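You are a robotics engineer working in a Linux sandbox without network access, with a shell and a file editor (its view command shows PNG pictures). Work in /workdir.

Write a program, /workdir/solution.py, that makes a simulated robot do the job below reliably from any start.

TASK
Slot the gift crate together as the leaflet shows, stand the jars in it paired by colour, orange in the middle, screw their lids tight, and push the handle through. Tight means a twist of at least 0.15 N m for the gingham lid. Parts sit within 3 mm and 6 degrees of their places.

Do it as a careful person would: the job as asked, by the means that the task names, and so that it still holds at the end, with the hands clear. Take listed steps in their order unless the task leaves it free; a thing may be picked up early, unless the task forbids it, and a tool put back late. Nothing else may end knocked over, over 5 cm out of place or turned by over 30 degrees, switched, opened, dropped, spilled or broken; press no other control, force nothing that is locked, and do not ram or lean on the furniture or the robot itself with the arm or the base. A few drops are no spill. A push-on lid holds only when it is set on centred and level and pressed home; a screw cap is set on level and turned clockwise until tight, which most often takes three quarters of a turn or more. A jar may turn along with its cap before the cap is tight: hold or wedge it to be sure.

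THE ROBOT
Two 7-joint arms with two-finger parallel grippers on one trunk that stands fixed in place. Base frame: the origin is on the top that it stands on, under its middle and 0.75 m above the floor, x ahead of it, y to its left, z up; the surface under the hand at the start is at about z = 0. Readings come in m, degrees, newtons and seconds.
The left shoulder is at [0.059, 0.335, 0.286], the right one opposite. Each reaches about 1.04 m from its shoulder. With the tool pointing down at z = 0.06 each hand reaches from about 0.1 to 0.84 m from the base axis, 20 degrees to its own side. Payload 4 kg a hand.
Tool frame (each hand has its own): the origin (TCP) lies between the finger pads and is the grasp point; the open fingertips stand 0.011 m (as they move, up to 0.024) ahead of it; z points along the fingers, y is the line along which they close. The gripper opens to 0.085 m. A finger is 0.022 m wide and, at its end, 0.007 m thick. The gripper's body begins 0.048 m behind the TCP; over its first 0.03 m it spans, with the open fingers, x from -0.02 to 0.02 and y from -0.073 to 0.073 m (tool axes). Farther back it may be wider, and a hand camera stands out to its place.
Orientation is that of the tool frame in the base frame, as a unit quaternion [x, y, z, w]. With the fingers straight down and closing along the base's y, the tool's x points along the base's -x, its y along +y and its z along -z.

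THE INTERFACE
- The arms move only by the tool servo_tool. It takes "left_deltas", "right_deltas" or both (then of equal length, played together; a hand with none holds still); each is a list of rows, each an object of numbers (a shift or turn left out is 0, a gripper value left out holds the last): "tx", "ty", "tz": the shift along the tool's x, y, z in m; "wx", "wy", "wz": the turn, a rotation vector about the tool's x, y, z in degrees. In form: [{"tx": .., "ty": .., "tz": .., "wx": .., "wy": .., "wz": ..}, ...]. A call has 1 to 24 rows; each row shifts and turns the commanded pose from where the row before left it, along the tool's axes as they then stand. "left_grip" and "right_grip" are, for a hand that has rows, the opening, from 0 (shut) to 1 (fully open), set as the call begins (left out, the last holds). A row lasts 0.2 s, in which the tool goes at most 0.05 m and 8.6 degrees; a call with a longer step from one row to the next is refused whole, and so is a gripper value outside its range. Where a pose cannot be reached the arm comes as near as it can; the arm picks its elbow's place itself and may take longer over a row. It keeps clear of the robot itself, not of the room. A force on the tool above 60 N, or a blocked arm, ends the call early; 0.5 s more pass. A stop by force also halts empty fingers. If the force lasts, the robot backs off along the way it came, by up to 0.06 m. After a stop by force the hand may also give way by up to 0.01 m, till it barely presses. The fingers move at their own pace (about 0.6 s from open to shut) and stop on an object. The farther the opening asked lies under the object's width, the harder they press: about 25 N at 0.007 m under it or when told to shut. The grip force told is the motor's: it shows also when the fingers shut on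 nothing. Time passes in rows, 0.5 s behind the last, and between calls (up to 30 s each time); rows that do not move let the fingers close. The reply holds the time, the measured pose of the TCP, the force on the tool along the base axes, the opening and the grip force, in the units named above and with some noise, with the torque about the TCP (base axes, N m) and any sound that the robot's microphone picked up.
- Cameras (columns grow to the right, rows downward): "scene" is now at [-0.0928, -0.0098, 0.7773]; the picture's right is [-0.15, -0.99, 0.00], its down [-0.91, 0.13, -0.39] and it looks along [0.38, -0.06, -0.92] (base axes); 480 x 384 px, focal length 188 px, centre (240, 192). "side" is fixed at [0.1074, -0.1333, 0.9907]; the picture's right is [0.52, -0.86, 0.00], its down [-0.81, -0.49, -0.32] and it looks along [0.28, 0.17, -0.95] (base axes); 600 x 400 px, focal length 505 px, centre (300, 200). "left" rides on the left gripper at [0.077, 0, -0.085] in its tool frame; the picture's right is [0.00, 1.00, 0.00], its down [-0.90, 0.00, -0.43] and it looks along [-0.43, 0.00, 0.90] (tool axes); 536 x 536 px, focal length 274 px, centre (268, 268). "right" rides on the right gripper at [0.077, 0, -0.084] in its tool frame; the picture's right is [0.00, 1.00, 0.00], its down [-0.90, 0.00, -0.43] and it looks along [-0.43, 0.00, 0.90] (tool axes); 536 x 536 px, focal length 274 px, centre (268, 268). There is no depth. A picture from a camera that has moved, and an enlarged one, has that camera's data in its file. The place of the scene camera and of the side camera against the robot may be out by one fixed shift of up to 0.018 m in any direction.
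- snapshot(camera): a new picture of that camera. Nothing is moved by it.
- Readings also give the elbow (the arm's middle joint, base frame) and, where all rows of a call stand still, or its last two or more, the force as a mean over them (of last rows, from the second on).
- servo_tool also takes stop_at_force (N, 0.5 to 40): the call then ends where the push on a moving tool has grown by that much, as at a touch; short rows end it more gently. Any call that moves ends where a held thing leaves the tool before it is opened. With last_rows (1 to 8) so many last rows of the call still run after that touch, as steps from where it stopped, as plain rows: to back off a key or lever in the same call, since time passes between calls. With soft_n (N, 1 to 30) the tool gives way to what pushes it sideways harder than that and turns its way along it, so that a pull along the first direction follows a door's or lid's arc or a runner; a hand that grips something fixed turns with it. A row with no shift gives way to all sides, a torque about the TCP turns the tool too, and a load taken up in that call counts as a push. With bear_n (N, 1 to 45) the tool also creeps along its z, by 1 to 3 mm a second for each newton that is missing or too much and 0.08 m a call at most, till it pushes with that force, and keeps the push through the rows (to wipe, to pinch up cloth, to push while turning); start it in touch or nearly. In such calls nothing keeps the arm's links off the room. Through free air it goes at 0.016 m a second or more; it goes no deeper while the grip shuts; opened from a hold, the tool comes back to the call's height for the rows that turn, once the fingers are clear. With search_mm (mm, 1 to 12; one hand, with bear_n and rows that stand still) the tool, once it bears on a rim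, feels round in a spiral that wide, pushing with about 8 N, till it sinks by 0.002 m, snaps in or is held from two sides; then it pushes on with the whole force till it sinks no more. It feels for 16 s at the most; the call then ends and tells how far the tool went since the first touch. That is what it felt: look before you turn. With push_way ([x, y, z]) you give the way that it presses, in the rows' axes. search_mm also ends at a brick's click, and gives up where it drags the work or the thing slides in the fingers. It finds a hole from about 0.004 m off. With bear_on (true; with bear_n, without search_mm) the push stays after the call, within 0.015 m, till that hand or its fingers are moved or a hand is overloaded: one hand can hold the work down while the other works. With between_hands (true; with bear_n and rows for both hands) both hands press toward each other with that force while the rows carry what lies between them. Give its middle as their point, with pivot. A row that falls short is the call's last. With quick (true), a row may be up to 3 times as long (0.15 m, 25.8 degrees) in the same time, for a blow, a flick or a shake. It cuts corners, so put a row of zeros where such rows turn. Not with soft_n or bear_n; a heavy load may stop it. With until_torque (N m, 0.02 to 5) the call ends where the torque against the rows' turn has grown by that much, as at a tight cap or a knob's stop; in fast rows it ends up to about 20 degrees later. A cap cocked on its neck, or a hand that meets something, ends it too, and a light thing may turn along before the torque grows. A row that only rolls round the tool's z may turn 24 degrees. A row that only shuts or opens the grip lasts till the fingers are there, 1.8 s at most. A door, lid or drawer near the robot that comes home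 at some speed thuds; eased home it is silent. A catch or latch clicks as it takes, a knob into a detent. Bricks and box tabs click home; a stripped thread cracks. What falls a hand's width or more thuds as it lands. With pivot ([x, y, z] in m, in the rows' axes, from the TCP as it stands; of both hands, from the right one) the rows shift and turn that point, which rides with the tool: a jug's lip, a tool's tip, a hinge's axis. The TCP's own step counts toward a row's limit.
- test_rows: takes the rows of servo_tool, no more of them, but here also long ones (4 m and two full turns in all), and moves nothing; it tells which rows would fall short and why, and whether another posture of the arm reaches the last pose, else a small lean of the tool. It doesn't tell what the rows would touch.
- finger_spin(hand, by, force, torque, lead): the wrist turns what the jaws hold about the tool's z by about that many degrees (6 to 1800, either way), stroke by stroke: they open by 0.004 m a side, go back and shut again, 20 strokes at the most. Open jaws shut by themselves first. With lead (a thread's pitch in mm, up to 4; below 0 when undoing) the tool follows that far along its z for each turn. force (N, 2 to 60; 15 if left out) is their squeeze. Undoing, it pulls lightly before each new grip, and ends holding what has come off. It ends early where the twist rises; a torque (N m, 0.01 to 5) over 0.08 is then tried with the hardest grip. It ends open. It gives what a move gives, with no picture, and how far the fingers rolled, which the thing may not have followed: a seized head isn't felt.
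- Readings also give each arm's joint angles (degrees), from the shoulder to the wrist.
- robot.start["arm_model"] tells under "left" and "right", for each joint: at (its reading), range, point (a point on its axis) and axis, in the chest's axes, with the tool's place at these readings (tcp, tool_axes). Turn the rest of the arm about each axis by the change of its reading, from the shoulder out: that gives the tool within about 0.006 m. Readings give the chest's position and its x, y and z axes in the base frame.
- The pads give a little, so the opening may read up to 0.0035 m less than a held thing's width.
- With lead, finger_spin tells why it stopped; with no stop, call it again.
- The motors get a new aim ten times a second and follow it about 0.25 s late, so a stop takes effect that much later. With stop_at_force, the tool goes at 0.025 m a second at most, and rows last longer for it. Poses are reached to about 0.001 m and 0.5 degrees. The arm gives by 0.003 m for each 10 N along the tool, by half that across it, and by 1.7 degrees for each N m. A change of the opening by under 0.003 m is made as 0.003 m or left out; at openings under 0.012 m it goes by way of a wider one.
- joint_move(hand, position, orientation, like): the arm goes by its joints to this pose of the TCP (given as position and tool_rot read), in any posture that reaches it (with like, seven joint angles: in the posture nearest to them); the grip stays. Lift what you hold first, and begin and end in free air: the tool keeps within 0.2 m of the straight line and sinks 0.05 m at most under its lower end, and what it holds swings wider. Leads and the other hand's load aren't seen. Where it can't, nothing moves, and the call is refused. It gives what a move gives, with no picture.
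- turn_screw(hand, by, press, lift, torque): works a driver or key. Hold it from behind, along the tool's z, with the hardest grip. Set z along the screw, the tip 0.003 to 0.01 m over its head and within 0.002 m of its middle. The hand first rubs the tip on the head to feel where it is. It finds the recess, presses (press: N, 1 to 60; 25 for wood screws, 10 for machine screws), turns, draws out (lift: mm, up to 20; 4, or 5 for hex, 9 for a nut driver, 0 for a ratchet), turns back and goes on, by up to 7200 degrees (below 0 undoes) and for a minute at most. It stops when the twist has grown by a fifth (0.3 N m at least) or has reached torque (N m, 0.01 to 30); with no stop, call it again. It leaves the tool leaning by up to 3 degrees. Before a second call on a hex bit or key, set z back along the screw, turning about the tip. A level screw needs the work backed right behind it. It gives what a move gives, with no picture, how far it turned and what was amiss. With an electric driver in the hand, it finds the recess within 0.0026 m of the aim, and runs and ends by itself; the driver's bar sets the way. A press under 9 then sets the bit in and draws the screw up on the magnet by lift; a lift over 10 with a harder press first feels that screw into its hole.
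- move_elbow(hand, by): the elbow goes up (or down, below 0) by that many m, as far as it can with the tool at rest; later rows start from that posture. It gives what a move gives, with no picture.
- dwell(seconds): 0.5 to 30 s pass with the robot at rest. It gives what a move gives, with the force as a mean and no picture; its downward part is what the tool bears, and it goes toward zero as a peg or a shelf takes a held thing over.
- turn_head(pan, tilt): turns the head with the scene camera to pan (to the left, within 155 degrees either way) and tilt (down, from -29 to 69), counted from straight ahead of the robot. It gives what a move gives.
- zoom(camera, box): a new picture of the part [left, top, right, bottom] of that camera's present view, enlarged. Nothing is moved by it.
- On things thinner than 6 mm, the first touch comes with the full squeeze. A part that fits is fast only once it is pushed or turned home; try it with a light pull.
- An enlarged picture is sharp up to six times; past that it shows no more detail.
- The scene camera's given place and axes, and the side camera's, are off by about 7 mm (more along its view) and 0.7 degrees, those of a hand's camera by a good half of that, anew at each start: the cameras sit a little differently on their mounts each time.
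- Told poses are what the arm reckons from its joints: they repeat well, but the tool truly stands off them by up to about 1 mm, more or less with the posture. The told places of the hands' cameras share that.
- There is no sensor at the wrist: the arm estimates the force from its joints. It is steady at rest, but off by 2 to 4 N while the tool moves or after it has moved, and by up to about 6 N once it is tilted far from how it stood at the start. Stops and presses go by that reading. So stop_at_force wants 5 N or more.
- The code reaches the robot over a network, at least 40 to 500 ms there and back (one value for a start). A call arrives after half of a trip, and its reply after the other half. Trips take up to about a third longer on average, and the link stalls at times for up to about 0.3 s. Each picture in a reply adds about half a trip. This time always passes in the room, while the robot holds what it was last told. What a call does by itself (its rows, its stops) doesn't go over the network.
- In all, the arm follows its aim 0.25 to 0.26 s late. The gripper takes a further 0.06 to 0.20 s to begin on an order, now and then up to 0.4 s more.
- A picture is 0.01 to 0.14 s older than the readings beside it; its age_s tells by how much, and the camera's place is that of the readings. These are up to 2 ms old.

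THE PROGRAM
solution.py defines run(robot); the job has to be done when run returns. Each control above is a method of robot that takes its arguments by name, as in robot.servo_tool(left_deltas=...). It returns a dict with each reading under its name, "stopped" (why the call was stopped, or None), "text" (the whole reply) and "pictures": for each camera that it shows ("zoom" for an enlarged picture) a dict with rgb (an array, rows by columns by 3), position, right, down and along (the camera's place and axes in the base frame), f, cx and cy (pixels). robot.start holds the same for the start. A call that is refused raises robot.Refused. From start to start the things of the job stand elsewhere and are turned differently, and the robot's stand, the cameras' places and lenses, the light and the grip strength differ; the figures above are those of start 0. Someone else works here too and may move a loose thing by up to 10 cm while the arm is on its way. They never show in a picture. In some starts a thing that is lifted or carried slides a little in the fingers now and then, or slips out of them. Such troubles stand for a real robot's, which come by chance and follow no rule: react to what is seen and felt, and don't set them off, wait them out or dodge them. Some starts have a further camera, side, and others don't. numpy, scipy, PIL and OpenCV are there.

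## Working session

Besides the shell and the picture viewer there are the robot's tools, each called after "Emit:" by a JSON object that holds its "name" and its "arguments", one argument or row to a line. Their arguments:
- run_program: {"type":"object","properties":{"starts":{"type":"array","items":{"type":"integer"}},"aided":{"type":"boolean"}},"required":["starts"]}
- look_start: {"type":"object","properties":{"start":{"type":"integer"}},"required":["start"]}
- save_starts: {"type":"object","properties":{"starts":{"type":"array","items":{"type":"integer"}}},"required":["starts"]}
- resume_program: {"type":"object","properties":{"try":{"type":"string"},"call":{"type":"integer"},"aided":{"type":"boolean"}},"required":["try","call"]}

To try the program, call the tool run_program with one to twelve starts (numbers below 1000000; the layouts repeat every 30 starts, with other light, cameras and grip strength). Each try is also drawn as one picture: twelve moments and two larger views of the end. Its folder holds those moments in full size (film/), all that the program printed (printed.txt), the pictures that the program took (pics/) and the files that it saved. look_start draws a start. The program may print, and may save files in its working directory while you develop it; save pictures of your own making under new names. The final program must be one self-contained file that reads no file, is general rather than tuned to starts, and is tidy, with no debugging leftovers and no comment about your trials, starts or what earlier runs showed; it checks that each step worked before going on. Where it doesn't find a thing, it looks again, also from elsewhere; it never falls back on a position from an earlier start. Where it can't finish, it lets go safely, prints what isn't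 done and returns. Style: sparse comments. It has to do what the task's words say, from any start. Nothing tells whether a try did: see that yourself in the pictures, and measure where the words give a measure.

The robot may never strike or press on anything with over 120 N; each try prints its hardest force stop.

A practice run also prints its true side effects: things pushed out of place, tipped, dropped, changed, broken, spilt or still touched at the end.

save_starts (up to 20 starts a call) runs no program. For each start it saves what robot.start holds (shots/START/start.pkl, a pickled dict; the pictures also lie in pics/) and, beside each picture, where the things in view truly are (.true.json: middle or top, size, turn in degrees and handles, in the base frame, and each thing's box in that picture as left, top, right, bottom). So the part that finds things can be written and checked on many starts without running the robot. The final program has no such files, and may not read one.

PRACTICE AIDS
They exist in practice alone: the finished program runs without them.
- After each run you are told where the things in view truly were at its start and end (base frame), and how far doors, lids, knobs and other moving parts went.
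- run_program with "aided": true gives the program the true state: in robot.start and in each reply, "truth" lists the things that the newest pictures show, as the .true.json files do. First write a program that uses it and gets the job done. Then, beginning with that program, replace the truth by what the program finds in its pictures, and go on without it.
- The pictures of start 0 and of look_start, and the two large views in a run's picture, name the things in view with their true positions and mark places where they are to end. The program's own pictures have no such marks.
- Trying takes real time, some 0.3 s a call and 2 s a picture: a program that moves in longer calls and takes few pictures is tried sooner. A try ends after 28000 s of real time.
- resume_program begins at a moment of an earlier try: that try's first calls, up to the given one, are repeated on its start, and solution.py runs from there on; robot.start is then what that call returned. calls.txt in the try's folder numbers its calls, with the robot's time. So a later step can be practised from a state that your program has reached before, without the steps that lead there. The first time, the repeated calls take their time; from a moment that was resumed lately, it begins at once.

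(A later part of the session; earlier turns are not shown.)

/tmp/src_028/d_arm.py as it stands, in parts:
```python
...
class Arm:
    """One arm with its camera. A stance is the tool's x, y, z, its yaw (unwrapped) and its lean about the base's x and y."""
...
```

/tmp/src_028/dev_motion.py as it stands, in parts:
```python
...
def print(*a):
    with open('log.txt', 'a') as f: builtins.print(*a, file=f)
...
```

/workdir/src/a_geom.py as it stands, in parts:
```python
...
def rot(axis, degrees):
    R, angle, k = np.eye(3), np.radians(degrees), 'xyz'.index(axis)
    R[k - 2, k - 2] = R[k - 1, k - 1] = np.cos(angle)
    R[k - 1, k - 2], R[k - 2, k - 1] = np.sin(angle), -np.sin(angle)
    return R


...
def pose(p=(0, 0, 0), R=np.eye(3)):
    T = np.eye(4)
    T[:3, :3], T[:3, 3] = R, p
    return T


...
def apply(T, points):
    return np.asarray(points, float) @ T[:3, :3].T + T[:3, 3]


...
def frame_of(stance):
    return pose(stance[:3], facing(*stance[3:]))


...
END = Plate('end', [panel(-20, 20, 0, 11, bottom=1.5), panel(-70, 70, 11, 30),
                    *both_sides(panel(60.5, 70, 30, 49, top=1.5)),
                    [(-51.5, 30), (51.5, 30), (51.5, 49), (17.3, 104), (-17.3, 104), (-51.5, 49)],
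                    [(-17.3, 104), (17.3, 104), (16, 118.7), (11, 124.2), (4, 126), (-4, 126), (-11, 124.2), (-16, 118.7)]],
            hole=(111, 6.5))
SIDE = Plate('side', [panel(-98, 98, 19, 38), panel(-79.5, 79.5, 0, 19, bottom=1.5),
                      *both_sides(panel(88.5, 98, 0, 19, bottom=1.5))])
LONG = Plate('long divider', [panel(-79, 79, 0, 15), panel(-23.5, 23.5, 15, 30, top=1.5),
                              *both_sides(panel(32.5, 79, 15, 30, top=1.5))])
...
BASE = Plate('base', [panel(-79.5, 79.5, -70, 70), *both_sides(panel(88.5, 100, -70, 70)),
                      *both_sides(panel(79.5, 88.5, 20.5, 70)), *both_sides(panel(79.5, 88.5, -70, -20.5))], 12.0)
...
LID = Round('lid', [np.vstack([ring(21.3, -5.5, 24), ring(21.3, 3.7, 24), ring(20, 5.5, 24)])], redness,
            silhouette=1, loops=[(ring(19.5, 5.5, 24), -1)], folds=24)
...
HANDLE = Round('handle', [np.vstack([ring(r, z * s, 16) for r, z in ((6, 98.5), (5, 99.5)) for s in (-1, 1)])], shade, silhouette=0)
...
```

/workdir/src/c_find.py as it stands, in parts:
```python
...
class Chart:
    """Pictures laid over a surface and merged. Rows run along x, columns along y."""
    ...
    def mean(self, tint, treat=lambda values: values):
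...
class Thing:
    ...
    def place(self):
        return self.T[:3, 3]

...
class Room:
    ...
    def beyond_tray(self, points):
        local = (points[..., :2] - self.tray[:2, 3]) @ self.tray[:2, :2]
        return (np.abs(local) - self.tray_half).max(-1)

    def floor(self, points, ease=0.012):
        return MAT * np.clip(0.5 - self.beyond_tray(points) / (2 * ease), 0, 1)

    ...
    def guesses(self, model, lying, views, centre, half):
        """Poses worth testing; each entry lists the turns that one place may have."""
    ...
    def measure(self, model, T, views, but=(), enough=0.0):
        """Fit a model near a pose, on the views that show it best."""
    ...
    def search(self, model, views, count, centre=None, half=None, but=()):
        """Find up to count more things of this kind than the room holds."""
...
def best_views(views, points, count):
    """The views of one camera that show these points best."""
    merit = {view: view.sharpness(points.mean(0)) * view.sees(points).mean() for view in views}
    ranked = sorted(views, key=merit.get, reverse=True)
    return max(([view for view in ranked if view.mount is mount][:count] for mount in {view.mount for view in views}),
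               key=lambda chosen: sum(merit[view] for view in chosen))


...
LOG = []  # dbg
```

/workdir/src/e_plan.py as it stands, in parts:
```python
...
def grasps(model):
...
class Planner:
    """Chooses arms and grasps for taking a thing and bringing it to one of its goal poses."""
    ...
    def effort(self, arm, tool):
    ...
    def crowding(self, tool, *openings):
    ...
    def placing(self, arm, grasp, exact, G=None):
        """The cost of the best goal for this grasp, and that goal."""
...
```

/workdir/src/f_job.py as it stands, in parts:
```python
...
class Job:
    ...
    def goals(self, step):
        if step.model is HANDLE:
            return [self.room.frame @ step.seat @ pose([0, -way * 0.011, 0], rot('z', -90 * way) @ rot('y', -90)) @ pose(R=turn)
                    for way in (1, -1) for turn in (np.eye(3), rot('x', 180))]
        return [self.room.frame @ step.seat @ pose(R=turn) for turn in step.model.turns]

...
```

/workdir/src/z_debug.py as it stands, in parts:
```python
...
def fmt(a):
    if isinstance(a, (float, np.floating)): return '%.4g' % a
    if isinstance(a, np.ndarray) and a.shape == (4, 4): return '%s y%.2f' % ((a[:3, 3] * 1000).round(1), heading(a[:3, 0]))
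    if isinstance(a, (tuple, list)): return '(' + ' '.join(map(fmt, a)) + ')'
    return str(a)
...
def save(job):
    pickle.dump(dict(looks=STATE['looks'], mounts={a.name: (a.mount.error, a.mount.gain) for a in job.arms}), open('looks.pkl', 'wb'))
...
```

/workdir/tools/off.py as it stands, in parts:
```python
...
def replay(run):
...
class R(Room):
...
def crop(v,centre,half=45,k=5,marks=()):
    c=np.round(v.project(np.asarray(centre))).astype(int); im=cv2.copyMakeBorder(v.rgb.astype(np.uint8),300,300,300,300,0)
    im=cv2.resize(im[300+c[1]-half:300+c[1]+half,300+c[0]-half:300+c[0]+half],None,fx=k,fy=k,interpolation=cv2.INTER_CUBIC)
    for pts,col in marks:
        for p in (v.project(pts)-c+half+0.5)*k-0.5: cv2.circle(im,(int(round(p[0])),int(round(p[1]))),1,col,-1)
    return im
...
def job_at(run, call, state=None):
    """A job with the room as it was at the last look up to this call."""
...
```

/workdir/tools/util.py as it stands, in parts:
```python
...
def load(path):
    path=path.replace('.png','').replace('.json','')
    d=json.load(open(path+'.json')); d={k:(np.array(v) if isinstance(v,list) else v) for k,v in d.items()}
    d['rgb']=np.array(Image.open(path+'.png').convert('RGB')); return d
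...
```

```bash
cd /workdir && cat src/b_fit.py; cat tools/off.py; cat tools/build.py
```

```text
# ---------------------------------------------------------------- pictures and model fitting

class Mount:
    """How a hand camera truly sits, relative to where it is told to be, and its white balance."""

    def __init__(self):
        self.error, self.gain = np.eye(4), np.ones(3, np.float32)


def camera_pose(picture):
    axes = np.array([picture['right'], picture['down'], picture['along']], float).T
    return pose(picture['position'], Rotation.from_matrix(axes).as_matrix())


class View:
    def __init__(self, picture, mount, tool, opening, blockers=()):
        self.rgb = np.ascontiguousarray(picture['rgb'][..., :3])
        self.told = camera_pose(picture)
        self.f, self.centre = picture['f'], np.array([picture['cx'], picture['cy']]) - 0.5
        self.size = np.array(self.rgb.shape[1::-1])
        self.mount, self.tool, self.opening, self.blockers = mount, tool, opening, blockers

    @property
    def frame(self):
        return self.told @ self.mount.error

    @property
    def eye(self):
        return self.frame[:3, 3]

    def move(self, T):
        """Correct the place that the picture was taken from."""
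        self.told, self.tool = T @ self.told, T @ self.tool

    def project(self, points):
        local = apply(inverse(self.frame), points)
        return self.centre + self.f * local[..., :2] / np.maximum(local[..., 2:], 1e-3)

    def on_level(self, pixels, z):
        rays = np.insert((np.asarray(pixels, float) - self.centre) / self.f, 2, 1, axis=-1) @ self.frame[:3, :3].T
        return self.eye + rays * (z - self.eye[2]) / np.minimum(rays[..., 2:], -1e-3)

    def sees(self, points, others=(), border=4):
        pixels = self.project(points)
        seen = ((pixels > border) & (pixels < self.size - 1 - border)).all(1)
        solids = [(fingers(self.opening), self.tool, 0.8 * MM)] + [(s, T, 1.5 * MM) for s, T in self.blockers]
        for solid, T, grow in solids + [(s, T, -0.2 * MM) for s, T in others]:
            if seen.any():
                back = inverse(T)
                seen[seen] = ~solid.hides(apply(back, points[seen]), apply(back, self.eye), grow)
        return seen

    @cached_property
    def uncovered(self):
        """1 where the picture shows the room rather than the gripper."""
        mask = np.zeros(self.rgb.shape[:2], np.uint8)
        mask[2:-2, 2:-2] = 1
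        for piece in fingers(self.opening).pieces:
            cv2.fillConvexPoly(mask, cv2.convexHull(self.project(apply(self.tool, piece)).astype(np.int32)), 0)
        return cv2.erode(mask, np.ones((9, 9)))

    def sharpness(self, points):
        """Pixels to the millimetre on a level surface at these points."""
        sight = self.eye - points
        return self.f * MM * np.maximum(sight[..., 2], 0) / (sight ** 2).sum(-1)

    def layer(self, tint):
        return tinted(self, tint, *self.mount.gain)


@lru_cache(12)
def tinted(view, tint, *gain):
    return tint(view.rgb.astype(np.float32) * np.float32(gain)).astype(np.float32).reshape(*view.rgb.shape[:2], -1)


def sample(image, pixels):
    maps = pixels.reshape(len(pixels), -1, 2).astype(np.float32)
    values = cv2.remap(image, maps, None, cv2.INTER_LINEAR, borderMode=cv2.BORDER_REPLICATE)
    return values.reshape(*pixels.shape[:-1], -1)


def find_edges(view, model, T, reach, others=()):
    """Match the model's visible edges to the picture within reach pixels."""
    points, halves, sign, group = model.edges(view, T)
    if len(points):
        along = (view.project(points + halves) - view.project(points - halves)) / 2
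        keep = view.sees(points, others) & (np.linalg.norm(along, axis=1) > 0.5)
        points, along, sign, group = points[keep], along[keep], sign[keep], group[keep]
    if not len(points):
        return None
    pixels = view.project(points)
    normal = unit(along[:, ::-1] * [1, -1])
    steps = np.arange(-np.ceil(reach * 2) - 2, np.ceil(reach * 2) + 3) / 2
    grid = (pixels[:, None, None] + steps[:, None, None] * normal[:, None, None]
            + np.linspace(-1, 1, 5)[:, None] * along[:, None, None])
    profile = sample(view.layer(model.tint), grid).mean(2)
    slope = profile[:, 2:] - profile[:, :-2]
    strength = np.where(sign[:, None] == 0, np.linalg.norm(slope, axis=2), slope[..., 0] * sign[:, None])
    left, middle, right = strength[:, :-2], strength[:, 1:-1], strength[:, 2:]
    offsets = steps[2:-2]
    merit = np.where((middle >= left) & (middle > right), np.sqrt(np.maximum(middle, 0)), 0)
    best = np.argmax(merit * np.exp(-0.7 * (offsets / reach) ** 2), axis=1)
    rows = np.arange(len(points))
    a, b, c = left[rows, best], middle[rows, best], right[rows, best]
    shift = offsets[best] + 0.25 * np.clip((a - c) / np.minimum(a - 2 * b + c, -1e-6), -1, 1)
    weight = np.clip((merit[rows, best] ** 2 - 0.7) / 2.5, 0, 1)
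    return dict(points=points, normal=normal, target=pixels + shift[:, None] * normal, shift=shift, weight=weight,
                group=group, brighter=np.tanh(slope[rows, best + 1, 0] / 4))


def fit(model, T, views, free, reach=(6, 4, 2.5, 1.5, 1.5), others=(), axes=np.eye(3), mount=None):
    """Refine a pose on edges. free: expected error along and about the axes, in mm and degrees.

    Bright faces bloom into dark ones by some part of a pixel, which is fitted along, as is the seat of a given mount.
    Returns the pose and the share of edges that agree with it."""
    sigma = np.maximum(np.r_[np.array(free[:3]) * MM, np.radians(free[3:]), 0.6], 1e-7)
    if mount:
        sigma = np.r_[sigma, [5 * MM] * 3, [0.01] * 3]
    start, T, bloom = T, T.copy(), 0.0
    for pixels in reach:
        found = [(view, find_edges(view, model, T, pixels, others)) for view in views]
        found = [(view, e, apply(inverse(T), e['points'])) for view, e in found if e]
        if not found:
            return T, 0.0
        for _ in range(3):
            state = np.r_[(T[:3, 3] - start[:3, 3]) @ axes, spin_of(T[:3, :3] @ start[:3, :3].T) @ axes, bloom]
            if mount:
                state = np.r_[state, mount.error[:3, 3], spin_of(mount.error[:3, :3])]
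            normal, push = np.diag(sigma ** -2), -state / sigma ** 2
            for view, e, local in found:
                frame, points = view.frame, apply(T, local)
                seen = apply(inverse(frame), points)
                miss = ((view.project(points) - e['target']) * e['normal']).sum(1) - bloom * e['brighter']
                pull = np.c_[e['normal'], -(e['normal'] * seen[:, :2]).sum(1) / seen[:, 2]] * view.f / seen[:, 2:]
                world = pull @ frame[:3, :3].T
                J = np.c_[world @ axes, np.cross(points - T[:3, 3], world) @ axes, -e['brighter']]
                if mount:
                    J = np.c_[J, -pull, -np.cross(seen, pull)]
                weight = e['weight'] / (1 + (miss / (0.3 * pixels)) ** 2) ** 2 / (0.4 * pixels) ** 2
                normal, push = normal + J.T @ (J * weight[:, None]), push - J.T @ (miss * weight)
            step = np.linalg.solve(normal, push)
            T, bloom = pose(T[:3, 3] + axes @ step[:3], spin(axes @ step[3:6]) @ T[:3, :3]), bloom + step[6]
            if mount:
                mount.error = mount.error @ pose(step[7:10], spin(step[10:]))
    return T, agreement(model, T, views, others)


def best_fit(model, T, views, free, others=(), axes=np.eye(3), enough=0.8):
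    """A fit that also tries poses round about as long as the agreement is less than enough."""
    def fit_from(start):
        return fit(model, start, views, free, (5, 4, 3, 2, 1.5, 1.5), others, axes)

    best = fit_from(T)
    nudges = [(k, sign * free[k]) for k in range(6) for sign in (-1, 1) if free[k] > 1.5]
    for _ in range(3):
        if best[1] >= enough or not nudges:
            break
        better = max((fit_from(shifted(best[0], axes[:, k] * size * MM) if k < 3 else
                               shifted(best[0], 0, spin(axes[:, k - 3] * np.radians(size)))) for k, size in nudges),
                     key=lambda found: found[1])
        if better[1] < best[1] + 0.02:
            break
        best = better
    return best


def agreement(model, T, views, others=()):
    """How well the pictures bear out the model's edges, 0 to 1. Every group of edges has a say."""
    found = [e for e in (find_edges(view, model, T, 2.0, others) for view in views) if e]
    if not found:
        return 0.0
    marks = np.concatenate([e['weight'] * np.exp(-0.5 * e['shift'] ** 2) for e in found])
    groups = np.concatenate([e['group'] for e in found])
    means = [(marks[groups == g].sum() + 0.5) / (np.sum(groups == g) + 1) for g in np.unique(groups)]
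    return np.exp(np.mean(np.log(means))) * min(1, len(marks) / 12)


def weave(view, T, others=()):
    """How far the checks on a lid are turned against its pose, within a quarter turn."""
    grid = np.mgrid[-16:17, -16:17].reshape(2, -1).T * MM
    grid = np.insert(grid[np.hypot(*grid.T) < 16.5 * MM], 2, LID.height / 2, axis=1)
    grid = grid[view.sees(apply(T, grid), others)]
    if len(grid) < 200:
        return None
    values = sample(view.layer(redness), view.project(apply(T, grid)))[:, 0]
    along = grid @ ring(1, 0, 240)[:120].T
    waves = [np.abs((values - values.mean()) @ np.exp(2j * np.pi * along / period)) for period in np.arange(5.6, 7.5, 0.3) * MM]
    return wrap(1.5 * np.argmax(np.reshape(np.max(waves, axis=0), (2, 60)).prod(0)), 90)


def fit_checks(T, views, free, others=(), axes=np.eye(3), turns=(0, 90, 180, 270)):
    """Fit a lid by its checks, which may lie four ways round unless its turn is known."""
    yaw = next((yaw for yaw in (weave(view, T, others) for view in views) if yaw is not None), None)
    if yaw is None:
        return T, 0.0
    return max((fit(GINGHAM, T @ pose(R=rot('z', yaw + turn)), views, free, (5, 4, 3, 2, 1.5, 1.5), others, axes)
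                for turn in turns), key=lambda found: found[1])
import sys,time; sys.path.insert(0,'tools'); sys.path.insert(0,'.')
import solution as S, det, dev, pickle, numpy as np
from solution import *
from dev import draw, draw_solid, mont, load, truth
S.trace=lambda *a: print(*map(S.fmt,a))
for name in ('View','Mount'): setattr(dev,name,getattr(S,name))
for n in ('find_base','calibrate','Room'): setattr(det,n,getattr(S,n))
class Rb: pass
def survey_job(s):
    views,room=det.setup(f'runs/012_start{s}')
    rb=Rb(); rb.start=pickle.load(open(f'shots/{s%30}/start.pkl','rb'))
    job=Job(rb); job.room=room
    for a in job.arms: a.stance=a.park; a.tool=frame_of(a.park)
    return job,views
def replay(run):
    d=pickle.load(open(run+'/looks.pkl','rb')); mounts={}
    for n,(e,g) in d['mounts'].items(): mounts[n]=S.Mount(); mounts[n].error,mounts[n].gain=e,g
    import glob; out=[]
    files={n:sorted(f for f in glob.glob(f'{run}/pics/*_{n}.png') if not f.endswith(f'/000_{n}.png')) for n in mounts}
    for n in files: files[n].sort(key=lambda f:int(f.split('/')[-1].split('_')[0]))
    for n in files:
        k=sum(l['arm']==n for l in d['looks']); files[n]=files[n][len(files[n])-k:] if 'end real' in open(run+'/log.txt').read() else files[n]
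    for l in d['looks']:
        f=files[l['arm']].pop(0)
        v=S.View(load(f),mounts[l['arm']],l['tool'],l['opening'],[(hand(l['other'][0]),l['other'][1])]); v.info=l; v.file=f; v.call=l['call']; out.append(v)
    return out
class R(Room):
    def __init__(s,d,state=None):
        s.frame=d['frame']; s.things=[]
        if state:
            st=pickle.load(open(state,'rb')); s.__dict__.update(st['rest'])
            s.fixtures=[Thing(Solid(p),T) for p,T in st['fixtures']]; s.leaflet=s.fixtures[2] if len(s.fixtures)>2 else None
        for name,T,score,jam,seat in d['things']:
            t=Thing(S.MODELS[name],T,score); t.jam,t.seat=jam,seat; s.things.append(t)
from PIL import Image
def crop(v,centre,half=45,k=5,marks=()):
    c=np.round(v.project(np.asarray(centre))).astype(int); im=cv2.copyMakeBorder(v.rgb.astype(np.uint8),300,300,300,300,0)
    im=cv2.resize(im[300+c[1]-half:300+c[1]+half,300+c[0]-half:300+c[0]+half],None,fx=k,fy=k,interpolation=cv2.INTER_CUBIC)
    for pts,col in marks:
        for p in (v.project(pts)-c+half+0.5)*k-0.5: cv2.circle(im,(int(round(p[0])),int(round(p[1]))),1,col,-1)
    return im
def sheet(ims,n=4,path='v/m.png'):
    ims=list(ims); ims+=[ims[0]*0]*(-len(ims)%n)
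    Image.fromarray(np.vstack([np.hstack(ims[i:i+n]) for i in range(0,len(ims),n)])).save(path)
def job_at(run, call, state=None):
    """A job with the room as it was at the last look up to this call."""
    import glob
    vs=replay(run); v=[v for v in vs if v.call<=call][-1]
    rb=Rb(); rb.start=pickle.load(open('shots/0/start.pkl','rb'))
    job=Job(rb); job.room=R(v.info['things'], state or run+'/state0.pkl')
    for a in job.arms:
        a.stance=a.park; a.tool=frame_of(a.park); a.mount=next(w.mount for w in vs if w.info['arm']==a.name)
        if a.name==v.info['arm']:
            a.tool=v.tool; a.opening=v.opening; a.stance=a.stance_for(v.tool)
            if v.info['held']:
                a.in_hand=v.info['held'][1]; a.held=min(job.room.things,key=lambda t:np.linalg.norm(t.place-(v.tool@a.in_hand)[:3,3]))
        else: a.opening,a.tool=v.info['other']; a.stance=a.stance_for(a.tool)
    return job,[w for w in vs if w.call<=call]
"""build.py dev [resume state file] | final"""
import sys, glob, re
text=''.join(open(f).read() for f in sorted(glob.glob('/workdir/src/[a-y]_*.py')))
if sys.argv[1]=='dev':
    text+=open('/workdir/src/z_debug.py').read()+'RESUME = %r\n'%(('/workdir/'+sys.argv[2]) if len(sys.argv)>2 else None)
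else:
    lines=[l for l in text.split('\n') if not l.endswith('# dbg')]
    text='\n'.join(l[4:-len('  # dedent')] if l.endswith('# dedent') else l for l in lines)
compile(text,'solution.py','exec')
open('/workdir/solution.py','w').write(text); print(len(text.split('\n')),'lines')
```

```bash
cd /workdir && for s in 2 5 6; do echo == $s; grep -n "=== step\|TROUBLE" runs/031_start$s/log.txt | tail -12 | cut -c1-150; done; ls runs | tail -15; cat tools/t2.py | head -50
```

```text
== 2
335:501 807 === step 14 cherry lid real 800
397:583 935 === step 15 apricot lid real 922
442:643 1033 === step 16 apricot lid real 1016
488:700 1122 === step 17 grape lid real 1104
551:782 1234 === step 18 grape lid real 1211
553:782 1234 TROUBLE the lid is out of the fingers' reach
556:787 1240 TROUBLE the lid is out of the fingers' reach
559:789 1242 TROUBLE the lid is out of the fingers' reach
562:791 1244 TROUBLE the lid is out of the fingers' reach
565:793 1246 TROUBLE the lid is out of the fingers' reach
568:795 1248 TROUBLE the lid is out of the fingers' reach
571:797 1250 TROUBLE the lid is out of the fingers' reach
== 5
346:527 859 === step 14 cherry lid real 793
392:589 963 === step 15 apricot lid real 898
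449:654 1069 === step 16 apricot lid real 994
506:719 1169 === step 17 grape lid real 1092
555:787 1264 === step 18 grape lid real 1176
557:787 1264 TROUBLE the lid is out of the fingers' reach
560:792 1270 TROUBLE the lid is out of the fingers' reach
563:794 1272 TROUBLE the lid is out of the fingers' reach
566:796 1274 TROUBLE the lid is out of the fingers' reach
569:798 1276 TROUBLE the lid is out of the fingers' reach
572:800 1278 TROUBLE the lid is out of the fingers' reach
575:802 1280 TROUBLE the lid is out of the fingers' reach
== 6
246:402 698 === step 12 grape jar real 636
264:424 731 === step 13 cherry lid real 659
316:494 836 === step 14 cherry lid real 764
380:584 981 === step 15 apricot lid real 889
440:653 1086 === step 16 apricot lid real 987
444:656 1092 TROUBLE the lid is out of the fingers' reach
447:661 1100 TROUBLE the lid is out of the fingers' reach
450:663 1102 TROUBLE the lid is out of the fingers' reach
453:665 1104 TROUBLE the lid is out of the fingers' reach
456:667 1106 TROUBLE the lid is out of the fingers' reach
459:669 1108 TROUBLE the lid is out of the fingers' reach
462:671 1111 TROUBLE the lid is out of the fingers' reach
030_start2
030_start3
030_start5
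030_start6
030_start8
030_start9
031_start0
031_start11
031_start13
031_start2
031_start3
031_start5
031_start6
031_start8
031_start9
from off import *
S.Arm.can_follow=lambda *a: True
for run,calls in (('runs/028_start13',(97,)),('runs/028_start7',None),('runs/028_start14',None)):
    vs=replay(run); last=None
    for c in calls or [v.call for v in vs if v.info['held'] and v.info['held'][0] not in ('lid','handle')][::2][:10]:
        job,_=job_at(run,c); arm=next(a for a in job.arms if a.held); t=time.time()
        s=job.side_vantage(arm)
        eye=apply(frame_of(s),arm.other.camera[:3,3]) if s is not None else None
        print(run,c,arm.name,arm.held.model.name,arm.held.place.round(3),s.round(2) if s is not None else None, s is not None and '%.2f'%abs(unit(eye-arm.held.place)@arm.tool[:3,1]),'%.1fs'%(time.time()-t))
```

```bash
cd /workdir && cat > tools/t3.py <<'EOF'
from off import *
S.Arm.can_follow=lambda *a: True
for s,k in ((2,18),(5,18),(6,16)):
    run=f'runs/031_start{s}'
    job,vs=job_at(run,100000, f'{run}/state{k}.pkl')
    for a in job.arms: a.stance=a.park; a.tool=frame_of(a.park); a.held=None
    st=pickle.load(open(f'{run}/state{k}.pkl','rb'))
    print('== start',s,'tray',fmt(job.room.tray),job.room.tray_half,'frame',fmt(job.room.frame))
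    for t in job.room.things:
        if t.seat is None:
            print(t.model.name,t.place.round(3),'score %.2f'%t.score,'z',t.T[:3,2].round(2), 'beyond %.3f'%job.room.beyond_tray(t.place))
    step=job.steps[k]
    for t in job.room.things:
        if t.seat is None and t.model is LID:
            P=Planner(job.room,t,job.goals(step))
            for arm in job.arms:
                n=dict(all=0,effort=0,crowd=0,place=0)
                for g in grasps(LID):
                    n['all']+=1
                    tool=t.T@g.G
                    if P.effort(arm,tool)==np.inf: continue
                    n['effort']+=1
                    if P.crowding(tool,g.entry,g.width)==np.inf: continue
                    n['crowd']+=1
                    if P.placing(arm,g,True)[0]==np.inf: continue
                    n['place']+=1
                print(t.place.round(3),arm.name,n)
EOF
python3 tools/t3.py
```

```text
== start 2 tray [398.3   0.6   0. ] y90.00 [0.379 0.148] frame [340.6   0.3   0. ] y-0.14
handle [0.514 0.001 0.024] score 0.92 z [ 0.01  1.   -0.01] beyond -0.032
lid [ 0.246 -0.336  0.014] score 0.79 z [-0.39  0.    0.92] beyond 0.005
[ 0.246 -0.336  0.014] left {'all': 336, 'effort': 0, 'crowd': 0, 'place': 0}
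[ 0.246 -0.336  0.014] right {'all': 336, 'effort': 0, 'crowd': 0, 'place': 0}
== start 5 tray [400.5  -0.6   0. ] y90.00 [0.379  0.1495] frame [341.4  -0.7   0. ] y-0.05
handle [ 0.515 -0.001  0.023] score 0.91 z [ 0.    1.   -0.01] beyond -0.035
lid [ 0.239 -0.339  0.011] score 0.87 z [-0.28  0.    0.96] beyond 0.012
[ 0.239 -0.339  0.011] left {'all': 336, 'effort': 0, 'crowd': 0, 'place': 0}
[ 0.239 -0.339  0.011] right {'all': 336, 'effort': 0, 'crowd': 0, 'place': 0}
== start 6 tray [399.5   0.7   0. ] y90.00 [0.379  0.1495] frame [340.    0.6   0. ] y0.03
handle [ 0.515 -0.     0.023] score 0.90 z [0. 1. 0.] beyond -0.034
lid [ 0.241 -0.258  0.013] score 0.95 z [-0.36  0.01  0.93] beyond 0.009
lid [ 0.361 -0.249  0.014] score 0.93 z [-0. -0.  1.] beyond -0.111
lid [ 0.251 -0.175  0.015] score 0.92 z [-0.  0.  1.] beyond -0.001
[ 0.241 -0.258  0.013] left {'all': 336, 'effort': 0, 'crowd': 0, 'place': 0}
[ 0.241 -0.258  0.013] right {'all': 336, 'effort': 0, 'crowd': 0, 'place': 0}
[ 0.361 -0.249  0.014] left {'all': 336, 'effort': 212, 'crowd': 212, 'place': 212}
[ 0.361 -0.249  0.014] right {'all': 336, 'effort': 248, 'crowd': 248, 'place': 248}
[ 0.251 -0.175  0.015] left {'all': 336, 'effort': 280, 'crowd': 272, 'place': 272}
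[ 0.251 -0.175  0.015] right {'all': 336, 'effort': 176, 'crowd': 164, 'place': 164}
```

```bash
cd /workdir && grep -n "stock\|TROUBLE\|=== step" runs/031_start11/log.txt | cut -c1-700 | head -20; cat tools/det10.sh; cat tools/det.py | head -60
```

```text
3:49 90 stock ((end None [0.348 0.221 0.072] 0.83) (end None [0.292 0.221 0.072] 0.78) (side None [0.515 0.271 0.028] 0.85) (side None [0.463 0.271 0.028] 0.81) (handle None [ 0.514 -0.     0.022] 0.89) (short divider None [0.345 0.332 0.024] 0.83) (short divider None [0.454 0.07  0.024] 0.75) (jar cherry [ 0.433 -0.233  0.035] 0.78) (jar apricot [ 0.517 -0.214  0.035] 0.77) (jar grape [ 0.512 -0.33   0.035] 0.77) (jar grape [ 0.436 -0.169  0.035] 0.76) (jar apricot [ 0.436 -0.329  0.035] 0.75) (jar cherry [ 0.511 -0.144  0.035] 0.73) (lid None [ 0.36  -0.329  0.014] 0.92) (lid None [ 0.285 -0.328  0.014] 0.9) (lid None [ 0.187 -0.307  0.005] 0.88) (lid None [ 0.36  -0.248  0.015] 0.83) (lid
4:49 90 === step 0 end real 247
25:80 171 === step 1 end real 291
47:111 224 === step 2 side real 327
68:139 275 === step 3 side real 362
89:167 325 === step 4 long divider real 398
90:194 371 stock ((handle None [ 0.514 -0.     0.022] 0.89) (short divider None [0.347 0.331 0.03 ] 0.75) (short divider None [0.454 0.07  0.024] 0.75) (jar cherry [ 0.433 -0.233  0.035] 0.78) (jar apricot [ 0.517 -0.214  0.035] 0.77) (jar grape [ 0.512 -0.33   0.035] 0.77) (jar grape [ 0.436 -0.169  0.035] 0.76) (jar apricot [ 0.436 -0.329  0.035] 0.75) (jar cherry [ 0.511 -0.144  0.035] 0.73) (lid None [ 0.36  -0.329  0.014] 0.92) (lid None [ 0.285 -0.328  0.014] 0.9) (lid None [ 0.187 -0.307  0.005] 0.88) (lid None [ 0.36  -0.248  0.015] 0.83) (lid None [ 0.361 -0.169  0.015] 0.8) (lid None [ 0.238 -0.183  0.012] 0.76))
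91:222 424 stock ((handle None [ 0.514 -0.     0.022] 0.89) (short divider None [0.347 0.331 0.03 ] 0.75) (short divider None [0.454 0.07  0.024] 0.75) (jar cherry [ 0.433 -0.233  0.035] 0.78) (jar apricot [ 0.517 -0.214  0.035] 0.77) (jar grape [ 0.512 -0.33   0.035] 0.77) (jar grape [ 0.436 -0.169  0.035] 0.76) (jar apricot [ 0.436 -0.329  0.035] 0.75) (jar cherry [ 0.511 -0.144  0.035] 0.73) (lid None [ 0.36  -0.329  0.014] 0.92) (lid None [ 0.285 -0.328  0.014] 0.9) (lid None [ 0.187 -0.307  0.005] 0.88) (lid None [ 0.36  -0.248  0.015] 0.83) (lid None [ 0.361 -0.169  0.015] 0.8) (lid None [ 0.238 -0.183  0.012] 0.76))
92:246 470 stock ((handle None [ 0.514 -0.     0.022] 0.89) (short divider None [0.347 0.331 0.03 ] 0.75) (short divider None [0.454 0.07  0.024] 0.75) (jar cherry [ 0.433 -0.233  0.035] 0.78) (jar apricot [ 0.517 -0.214  0.035] 0.77) (jar grape [ 0.512 -0.33   0.035] 0.77) (jar grape [ 0.436 -0.169  0.035] 0.76) (jar apricot [ 0.436 -0.329  0.035] 0.75) (jar cherry [ 0.511 -0.144  0.035] 0.73) (lid None [ 0.36  -0.329  0.014] 0.92) (lid None [ 0.285 -0.328  0.014] 0.9) (lid None [ 0.187 -0.307  0.005] 0.88) (lid None [ 0.36  -0.248  0.015] 0.83) (lid None [ 0.361 -0.169  0.015] 0.8) (lid None [ 0.238 -0.183  0.012] 0.76))
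93:246 470 TROUBLE no long divider is to be found
95:276 528 stock ((handle None [ 0.514 -0.     0.022] 0.89) (short divider None [0.347 0.331 0.03 ] 0.75) (short divider None [0.454 0.07  0.024] 0.75) (jar cherry [ 0.433 -0.233  0.035] 0.78) (jar apricot [ 0.517 -0.214  0.035] 0.77) (jar grape [ 0.512 -0.33   0.035] 0.77) (jar grape [ 0.436 -0.169  0.035] 0.76) (jar apricot [ 0.436 -0.329  0.035] 0.75) (jar cherry [ 0.511 -0.144  0.035] 0.73) (lid None [ 0.36  -0.329  0.014] 0.92) (lid None [ 0.285 -0.328  0.014] 0.9) (lid None [ 0.187 -0.307  0.005] 0.88) (lid None [ 0.36  -0.248  0.015] 0.83) (lid None [ 0.361 -0.169  0.015] 0.8) (lid None [ 0.238 -0.183  0.012] 0.76))
96:304 585 stock ((handle None [ 0.514 -0.     0.022] 0.89) (short divider None [0.347 0.331 0.03 ] 0.75) (short divider None [0.454 0.07  0.024] 0.75) (jar cherry [ 0.433 -0.233  0.035] 0.78) (jar apricot [ 0.517 -0.214  0.035] 0.77) (jar grape [ 0.512 -0.33   0.035] 0.77) (jar grape [ 0.436 -0.169  0.035] 0.76) (jar apricot [ 0.436 -0.329  0.035] 0.75) (jar cherry [ 0.511 -0.144  0.035] 0.73) (lid None [ 0.36  -0.329  0.014] 0.92) (lid None [ 0.285 -0.328  0.014] 0.9) (lid None [ 0.187 -0.307  0.005] 0.88) (lid None [ 0.36  -0.248  0.015] 0.83) (lid None [ 0.361 -0.169  0.015] 0.8) (lid None [ 0.238 -0.183  0.012] 0.76))
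97:328 630 stock ((handle None [ 0.514 -0.     0.022] 0.89) (short divider None [0.347 0.331 0.03 ] 0.75) (short divider None [0.454 0.07  0.024] 0.75) (jar cherry [ 0.433 -0.233  0.035] 0.78) (jar apricot [ 0.517 -0.214  0.035] 0.77) (jar grape [ 0.512 -0.33   0.035] 0.77) (jar grape [ 0.436 -0.169  0.035] 0.76) (jar apricot [ 0.436 -0.329  0.035] 0.75) (jar cherry [ 0.511 -0.144  0.035] 0.73) (lid None [ 0.36  -0.329  0.014] 0.92) (lid None [ 0.285 -0.328  0.014] 0.9) (lid None [ 0.187 -0.307  0.005] 0.88) (lid None [ 0.36  -0.248  0.015] 0.83) (lid None [ 0.361 -0.169  0.015] 0.8) (lid None [ 0.238 -0.183  0.012] 0.76))
98:328 630 TROUBLE no long divider is to be found
100:358 690 stock ((handle None [ 0.514 -0.     0.022] 0.89) (short divider None [0.347 0.331 0.03 ] 0.75) (short divider None [0.454 0.07  0.024] 0.75) (jar cherry [ 0.433 -0.233  0.035] 0.78) (jar apricot [ 0.517 -0.214  0.035] 0.77) (jar grape [ 0.512 -0.33   0.035] 0.77) (jar grape [ 0.436 -0.169  0.035] 0.76) (jar apricot [ 0.436 -0.329  0.035] 0.75) (jar cherry [ 0.511 -0.144  0.035] 0.73) (lid None [ 0.36  -0.329  0.014] 0.92) (lid None [ 0.285 -0.328  0.014] 0.9) (lid None [ 0.187 -0.307  0.005] 0.88) (lid None [ 0.36  -0.248  0.015] 0.83) (lid None [ 0.361 -0.169  0.015] 0.8) (lid None [ 0.238 -0.183  0.012] 0.76))
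101:386 746 stock ((handle None [ 0.514 -0.     0.022] 0.89) (short divider None [0.347 0.331 0.03 ] 0.75) (short divider None [0.454 0.07  0.024] 0.75) (jar cherry [ 0.433 -0.233  0.035] 0.78) (jar apricot [ 0.517 -0.214  0.035] 0.77) (jar grape [ 0.512 -0.33   0.035] 0.77) (jar grape [ 0.436 -0.169  0.035] 0.76) (jar apricot [ 0.436 -0.329  0.035] 0.75) (jar cherry [ 0.511 -0.144  0.035] 0.73) (lid None [ 0.36  -0.329  0.014] 0.92) (lid None [ 0.285 -0.328  0.014] 0.9) (lid None [ 0.187 -0.307  0.005] 0.88) (lid None [ 0.36  -0.248  0.015] 0.83) (lid None [ 0.361 -0.169  0.015] 0.8) (lid None [ 0.238 -0.183  0.012] 0.76))
102:410 794 stock ((handle None [ 0.514 -0.     0.022] 0.89) (short divider None [0.347 0.331 0.03 ] 0.75) (short divider None [0.454 0.07  0.024] 0.75) (jar cherry [ 0.433 -0.233  0.035] 0.78) (jar apricot [ 0.517 -0.214  0.035] 0.77) (jar grape [ 0.512 -0.33   0.035] 0.77) (jar grape [ 0.436 -0.169  0.035] 0.76) (jar apricot [ 0.436 -0.329  0.035] 0.75) (jar cherry [ 0.511 -0.144  0.035] 0.73) (lid None [ 0.36  -0.329  0.014] 0.92) (lid None [ 0.285 -0.328  0.014] 0.9) (lid None [ 0.187 -0.307  0.005] 0.88) (lid None [ 0.36  -0.248  0.015] 0.83) (lid None [ 0.361 -0.169  0.015] 0.8) (lid None [ 0.238 -0.183  0.012] 0.76))
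103:410 794 TROUBLE no long divider is to be found
105:440 853 stock ((handle None [ 0.514 -0.     0.022] 0.89) (short divider None [0.347 0.331 0.03 ] 0.75) (short divider None [0.454 0.07  0.024] 0.75) (jar cherry [ 0.433 -0.233  0.035] 0.78) (jar apricot [ 0.517 -0.214  0.035] 0.77) (jar grape [ 0.512 -0.33   0.035] 0.77) (jar grape [ 0.436 -0.169  0.035] 0.76) (jar apricot [ 0.436 -0.329  0.035] 0.75) (jar cherry [ 0.511 -0.144  0.035] 0.73) (lid None [ 0.36  -0.329  0.014] 0.92) (lid None [ 0.285 -0.328  0.014] 0.9) (lid None [ 0.187 -0.307  0.005] 0.88) (lid None [ 0.36  -0.248  0.015] 0.83) (lid None [ 0.361 -0.169  0.015] 0.8) (lid None [ 0.238 -0.183  0.012] 0.76))
106:468 906 stock ((handle None [ 0.514 -0.     0.022] 0.89) (short divider None [0.347 0.331 0.03 ] 0.75) (short divider None [0.454 0.07  0.024] 0.75) (jar cherry [ 0.433 -0.233  0.035] 0.78) (jar apricot [ 0.517 -0.214  0.035] 0.77) (jar grape [ 0.512 -0.33   0.035] 0.77) (jar grape [ 0.436 -0.169  0.035] 0.76) (jar apricot [ 0.436 -0.329  0.035] 0.75) (jar cherry [ 0.511 -0.144  0.035] 0.73) (lid None [ 0.36  -0.329  0.014] 0.92) (lid None [ 0.285 -0.328  0.014] 0.9) (lid None [ 0.187 -0.307  0.005] 0.88) (lid None [ 0.36  -0.248  0.015] 0.83) (lid None [ 0.361 -0.169  0.015] 0.8) (lid None [ 0.238 -0.183  0.012] 0.76))
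python3 tools/det.py runs/012_start{30,31,37,42,43} > v/a.txt 2>&1 & python3 tools/det.py runs/012_start{44,45,49,53,57} > v/b.txt 2>&1; wait; grep -v '^tray\|^left' v/a.txt v/b.txt -h | cut -c1-200
import sys, time; sys.path.insert(0,'tools')
from dev import *
def setup(run):
    allv=[]; Ts=[]
    for hand in ('left','right'):
        views=load_views(run,hand); rough,q=find_base(views[1 if '012' in run else 5],(0.33,0),(0.25,0.22)); T,q=calibrate(views,rough); allv+=views; Ts.append(T)
        print(hand,(T[:3,3]*1000).round(1),round(q,2),views[0].mount.gain,end=' ')
    print()
    return allv,Room(allv,Ts[0])
NAME={'end':'crate end','side':'crate side','handle':'crate handle'}
if __name__=='__main__':
  ims=[]
  for run in sys.argv[1:]:
    s=int(run.split('start')[1]); t0=time.time(); print('==',s)
    views,room=setup(run); tr=truth(s)
    print('tray',room.tray[:2,3],room.tray_half,round(heading(room.tray[:3,0]),1),'card',room.leaflet and (room.leaflet.model.corners[[0,3],:2].ravel(),round(heading(room.leaflet.T[:3,0]),1)))
    for model,n in ((END,2),(SIDE,2),(HANDLE,1),(LONG,1),(SHORT,2),(JAR,6),(LID,6)):
        t=time.time(); LOG.clear(); f=room.search(model,views,n); room.things+=f; out=[]
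        for th in f:
            c=[x for x in tr if model.name in x['name']]; x=min(c,key=lambda x:np.linalg.norm(x['centre']-th.place)); d=np.linalg.norm(x['centre']-th.place)*1000
            per={'jar':90}.get(model.name,180)
            dy=wrap(heading(th.T[:3,0])-x['yaw'],per) if model not in (LID,HANDLE) else 0
            bad=(model is not LID and d>4) or (th.jam and th.jam not in x['name']) or abs(dy)>7
            out.append('%.2f'%th.score+(' t%.0f'%tl if 3<(tl:=angle_between(th.T[:3,2],UP)) and model is not HANDLE else '')+(' !!d%.1f y%.0f T%d %s'%(d,dy,x['tilt'],th.place.round(3)) if bad else ''))
        rej=[l for l in LOG if not any(Thing(model,l[5]).overlaps(th) for th in room.things)]
        print(' ',model.name,'MISSING' if len(f)<n else '',' | '.join(out),'  best false',(lambda l:'%s %.2f'%(l[2],l[3]))(max(rej,key=lambda l:l[3])) if rej else None,'%.1fs'%(time.time()-t))
    ch=Chart(views,room.centre,room.half,lambda p:room.floor(p)+0.008); im=np.clip(ch.mean(lambda rgb: rgb),0,255).astype(np.uint8).copy()
    for th in room.things+room.fixtures[1:]:
        for p in th.model.pieces:
            u=((apply(th.T,p)[:,:2]-ch.low)/ch.cell)[:,::-1]; cv2.polylines(im,[cv2.convexHull(u.astype(np.int32))],True,(0,0,0),1)
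    ims.append(im[::-1,::-1])
  mont(ims,'v/m%s.png'%sys.argv[1][-2:],3)
```

```bash
cd /workdir && cat > tools/t3.py <<'EOF'
from off import *
run='runs/031_start11'
job,vs=job_at(run,49); 
vs=[v for v in replay(run) if v.call<=49]
st=pickle.load(open(run+'/state0.pkl','rb'))
room=R(st['room'],run+'/state0.pkl')
room.things=[t for t in room.things if t.model in (BASE,END,SIDE,HANDLE)]
print(len(vs))
for poses in room.guesses(LONG,0,vs,room.centre,room.half): print(fmt(poses[0]))
LOG.clear()
print([ (fmt(t.T),t.score) for t in room.search(LONG,vs,1)])
for l in LOG: print(l[:4])
T=pose([0.318,0.328,0.024],rot('z',-179))
t=room.measure(LONG,T,vs); print('from truth',fmt(t.T),t.score)
ch=Chart(vs,room.centre,room.half,lambda p:room.floor(p)+0.03); im=np.clip(ch.mean(lambda rgb: rgb),0,255).astype(np.uint8).copy()
best=best_views(vs,apply(T,LONG.corners[::3]),4)
ims=[crop(v,T[:3,3],100,2,[(apply(T,LONG.corners),(255,0,0))]) for v in best]
a=np.hstack(ims[:2]); b=np.hstack(ims[2:4]); c=cv2.resize(im[::-1,::-1],(800,522))
Image.fromarray(np.vstack([a,b,c])).save('v/m.png')
EOF
python3 tools/t3.py
```

```text
Traceback (most recent call last):
  File "/workdir/tools/t3.py", line 3, in <module>
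    job,vs=job_at(run,49);
           ~~~~~~^^^^^^^^
  File "/workdir/tools/off.py", line 50, in job_at
    job=Job(rb); job.room=R(v.info['things'], state or run+'/state0.pkl')
                          ~^^^^^^^^^^^^^^^^^^^^^^^^^^^^^^^^^^^^^^^^^^^^^^
  File "/workdir/tools/off.py", line 29, in __init__
    s.frame=d['frame']; s.things=[]
            ~^^^^^^^^^
TypeError: 'NoneType' object is not subscriptable
```

View /workdir/v/m.png

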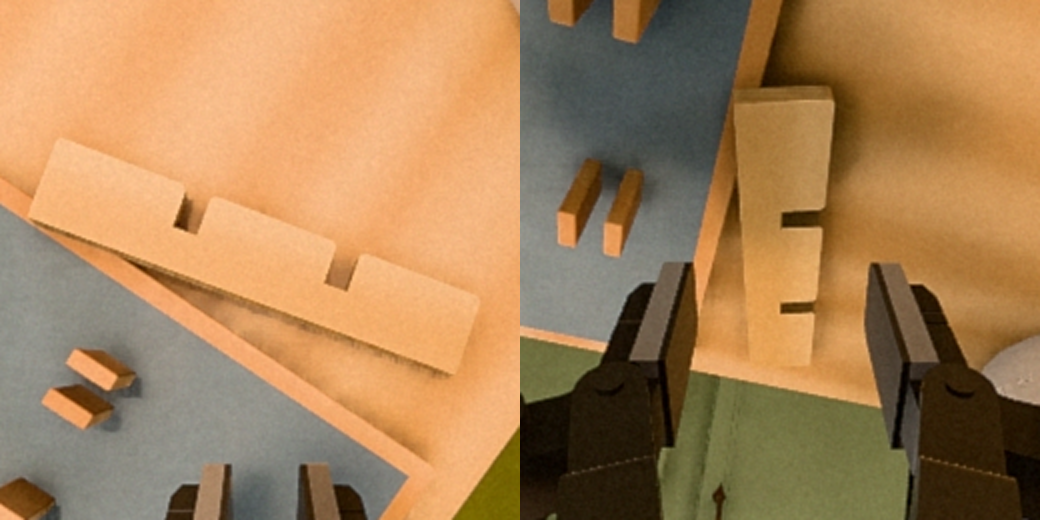

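```bash
cd /workdir && sed -i 's/^job,vs=job_at(run,49); //' tools/t3.py && python3 tools/t3.py
```

```text
23
[335.7   0.7  24. ] y87.03
[445.8 -62.9  24. ] y84.86
[455.1  60.   24. ] y89.21
[636.1 260.3  15. ] y84.86
[347.7  93.9  24. ] y0.00
[340.8   1.5  24. ] y100.09
[645.6 263.8  15. ] y104.44
[ 523.5 -367.3   23.5] y161.01
[349.2 -92.1  24. ] y0.00
[ 612.9 -157.9   15. ] y87.03
[451.2  89.8  24. ] y82.68
[659.8 288.4  15. ] y73.98
[]
('long divider', 0, array([ 0.452, -0.062,  0.027]), np.float64(0.36))
('long divider', 0, array([0.66 , 0.288, 0.014]), np.float64(0.33))
('long divider', 0, array([0.657, 0.28 , 0.005]), np.float64(0.31))
('long divider', 0, array([0.339, 0.337, 0.014]), np.float64(0.32))
from truth [317.5 329.   24. ] y-179.24 0.6325198238839912
```

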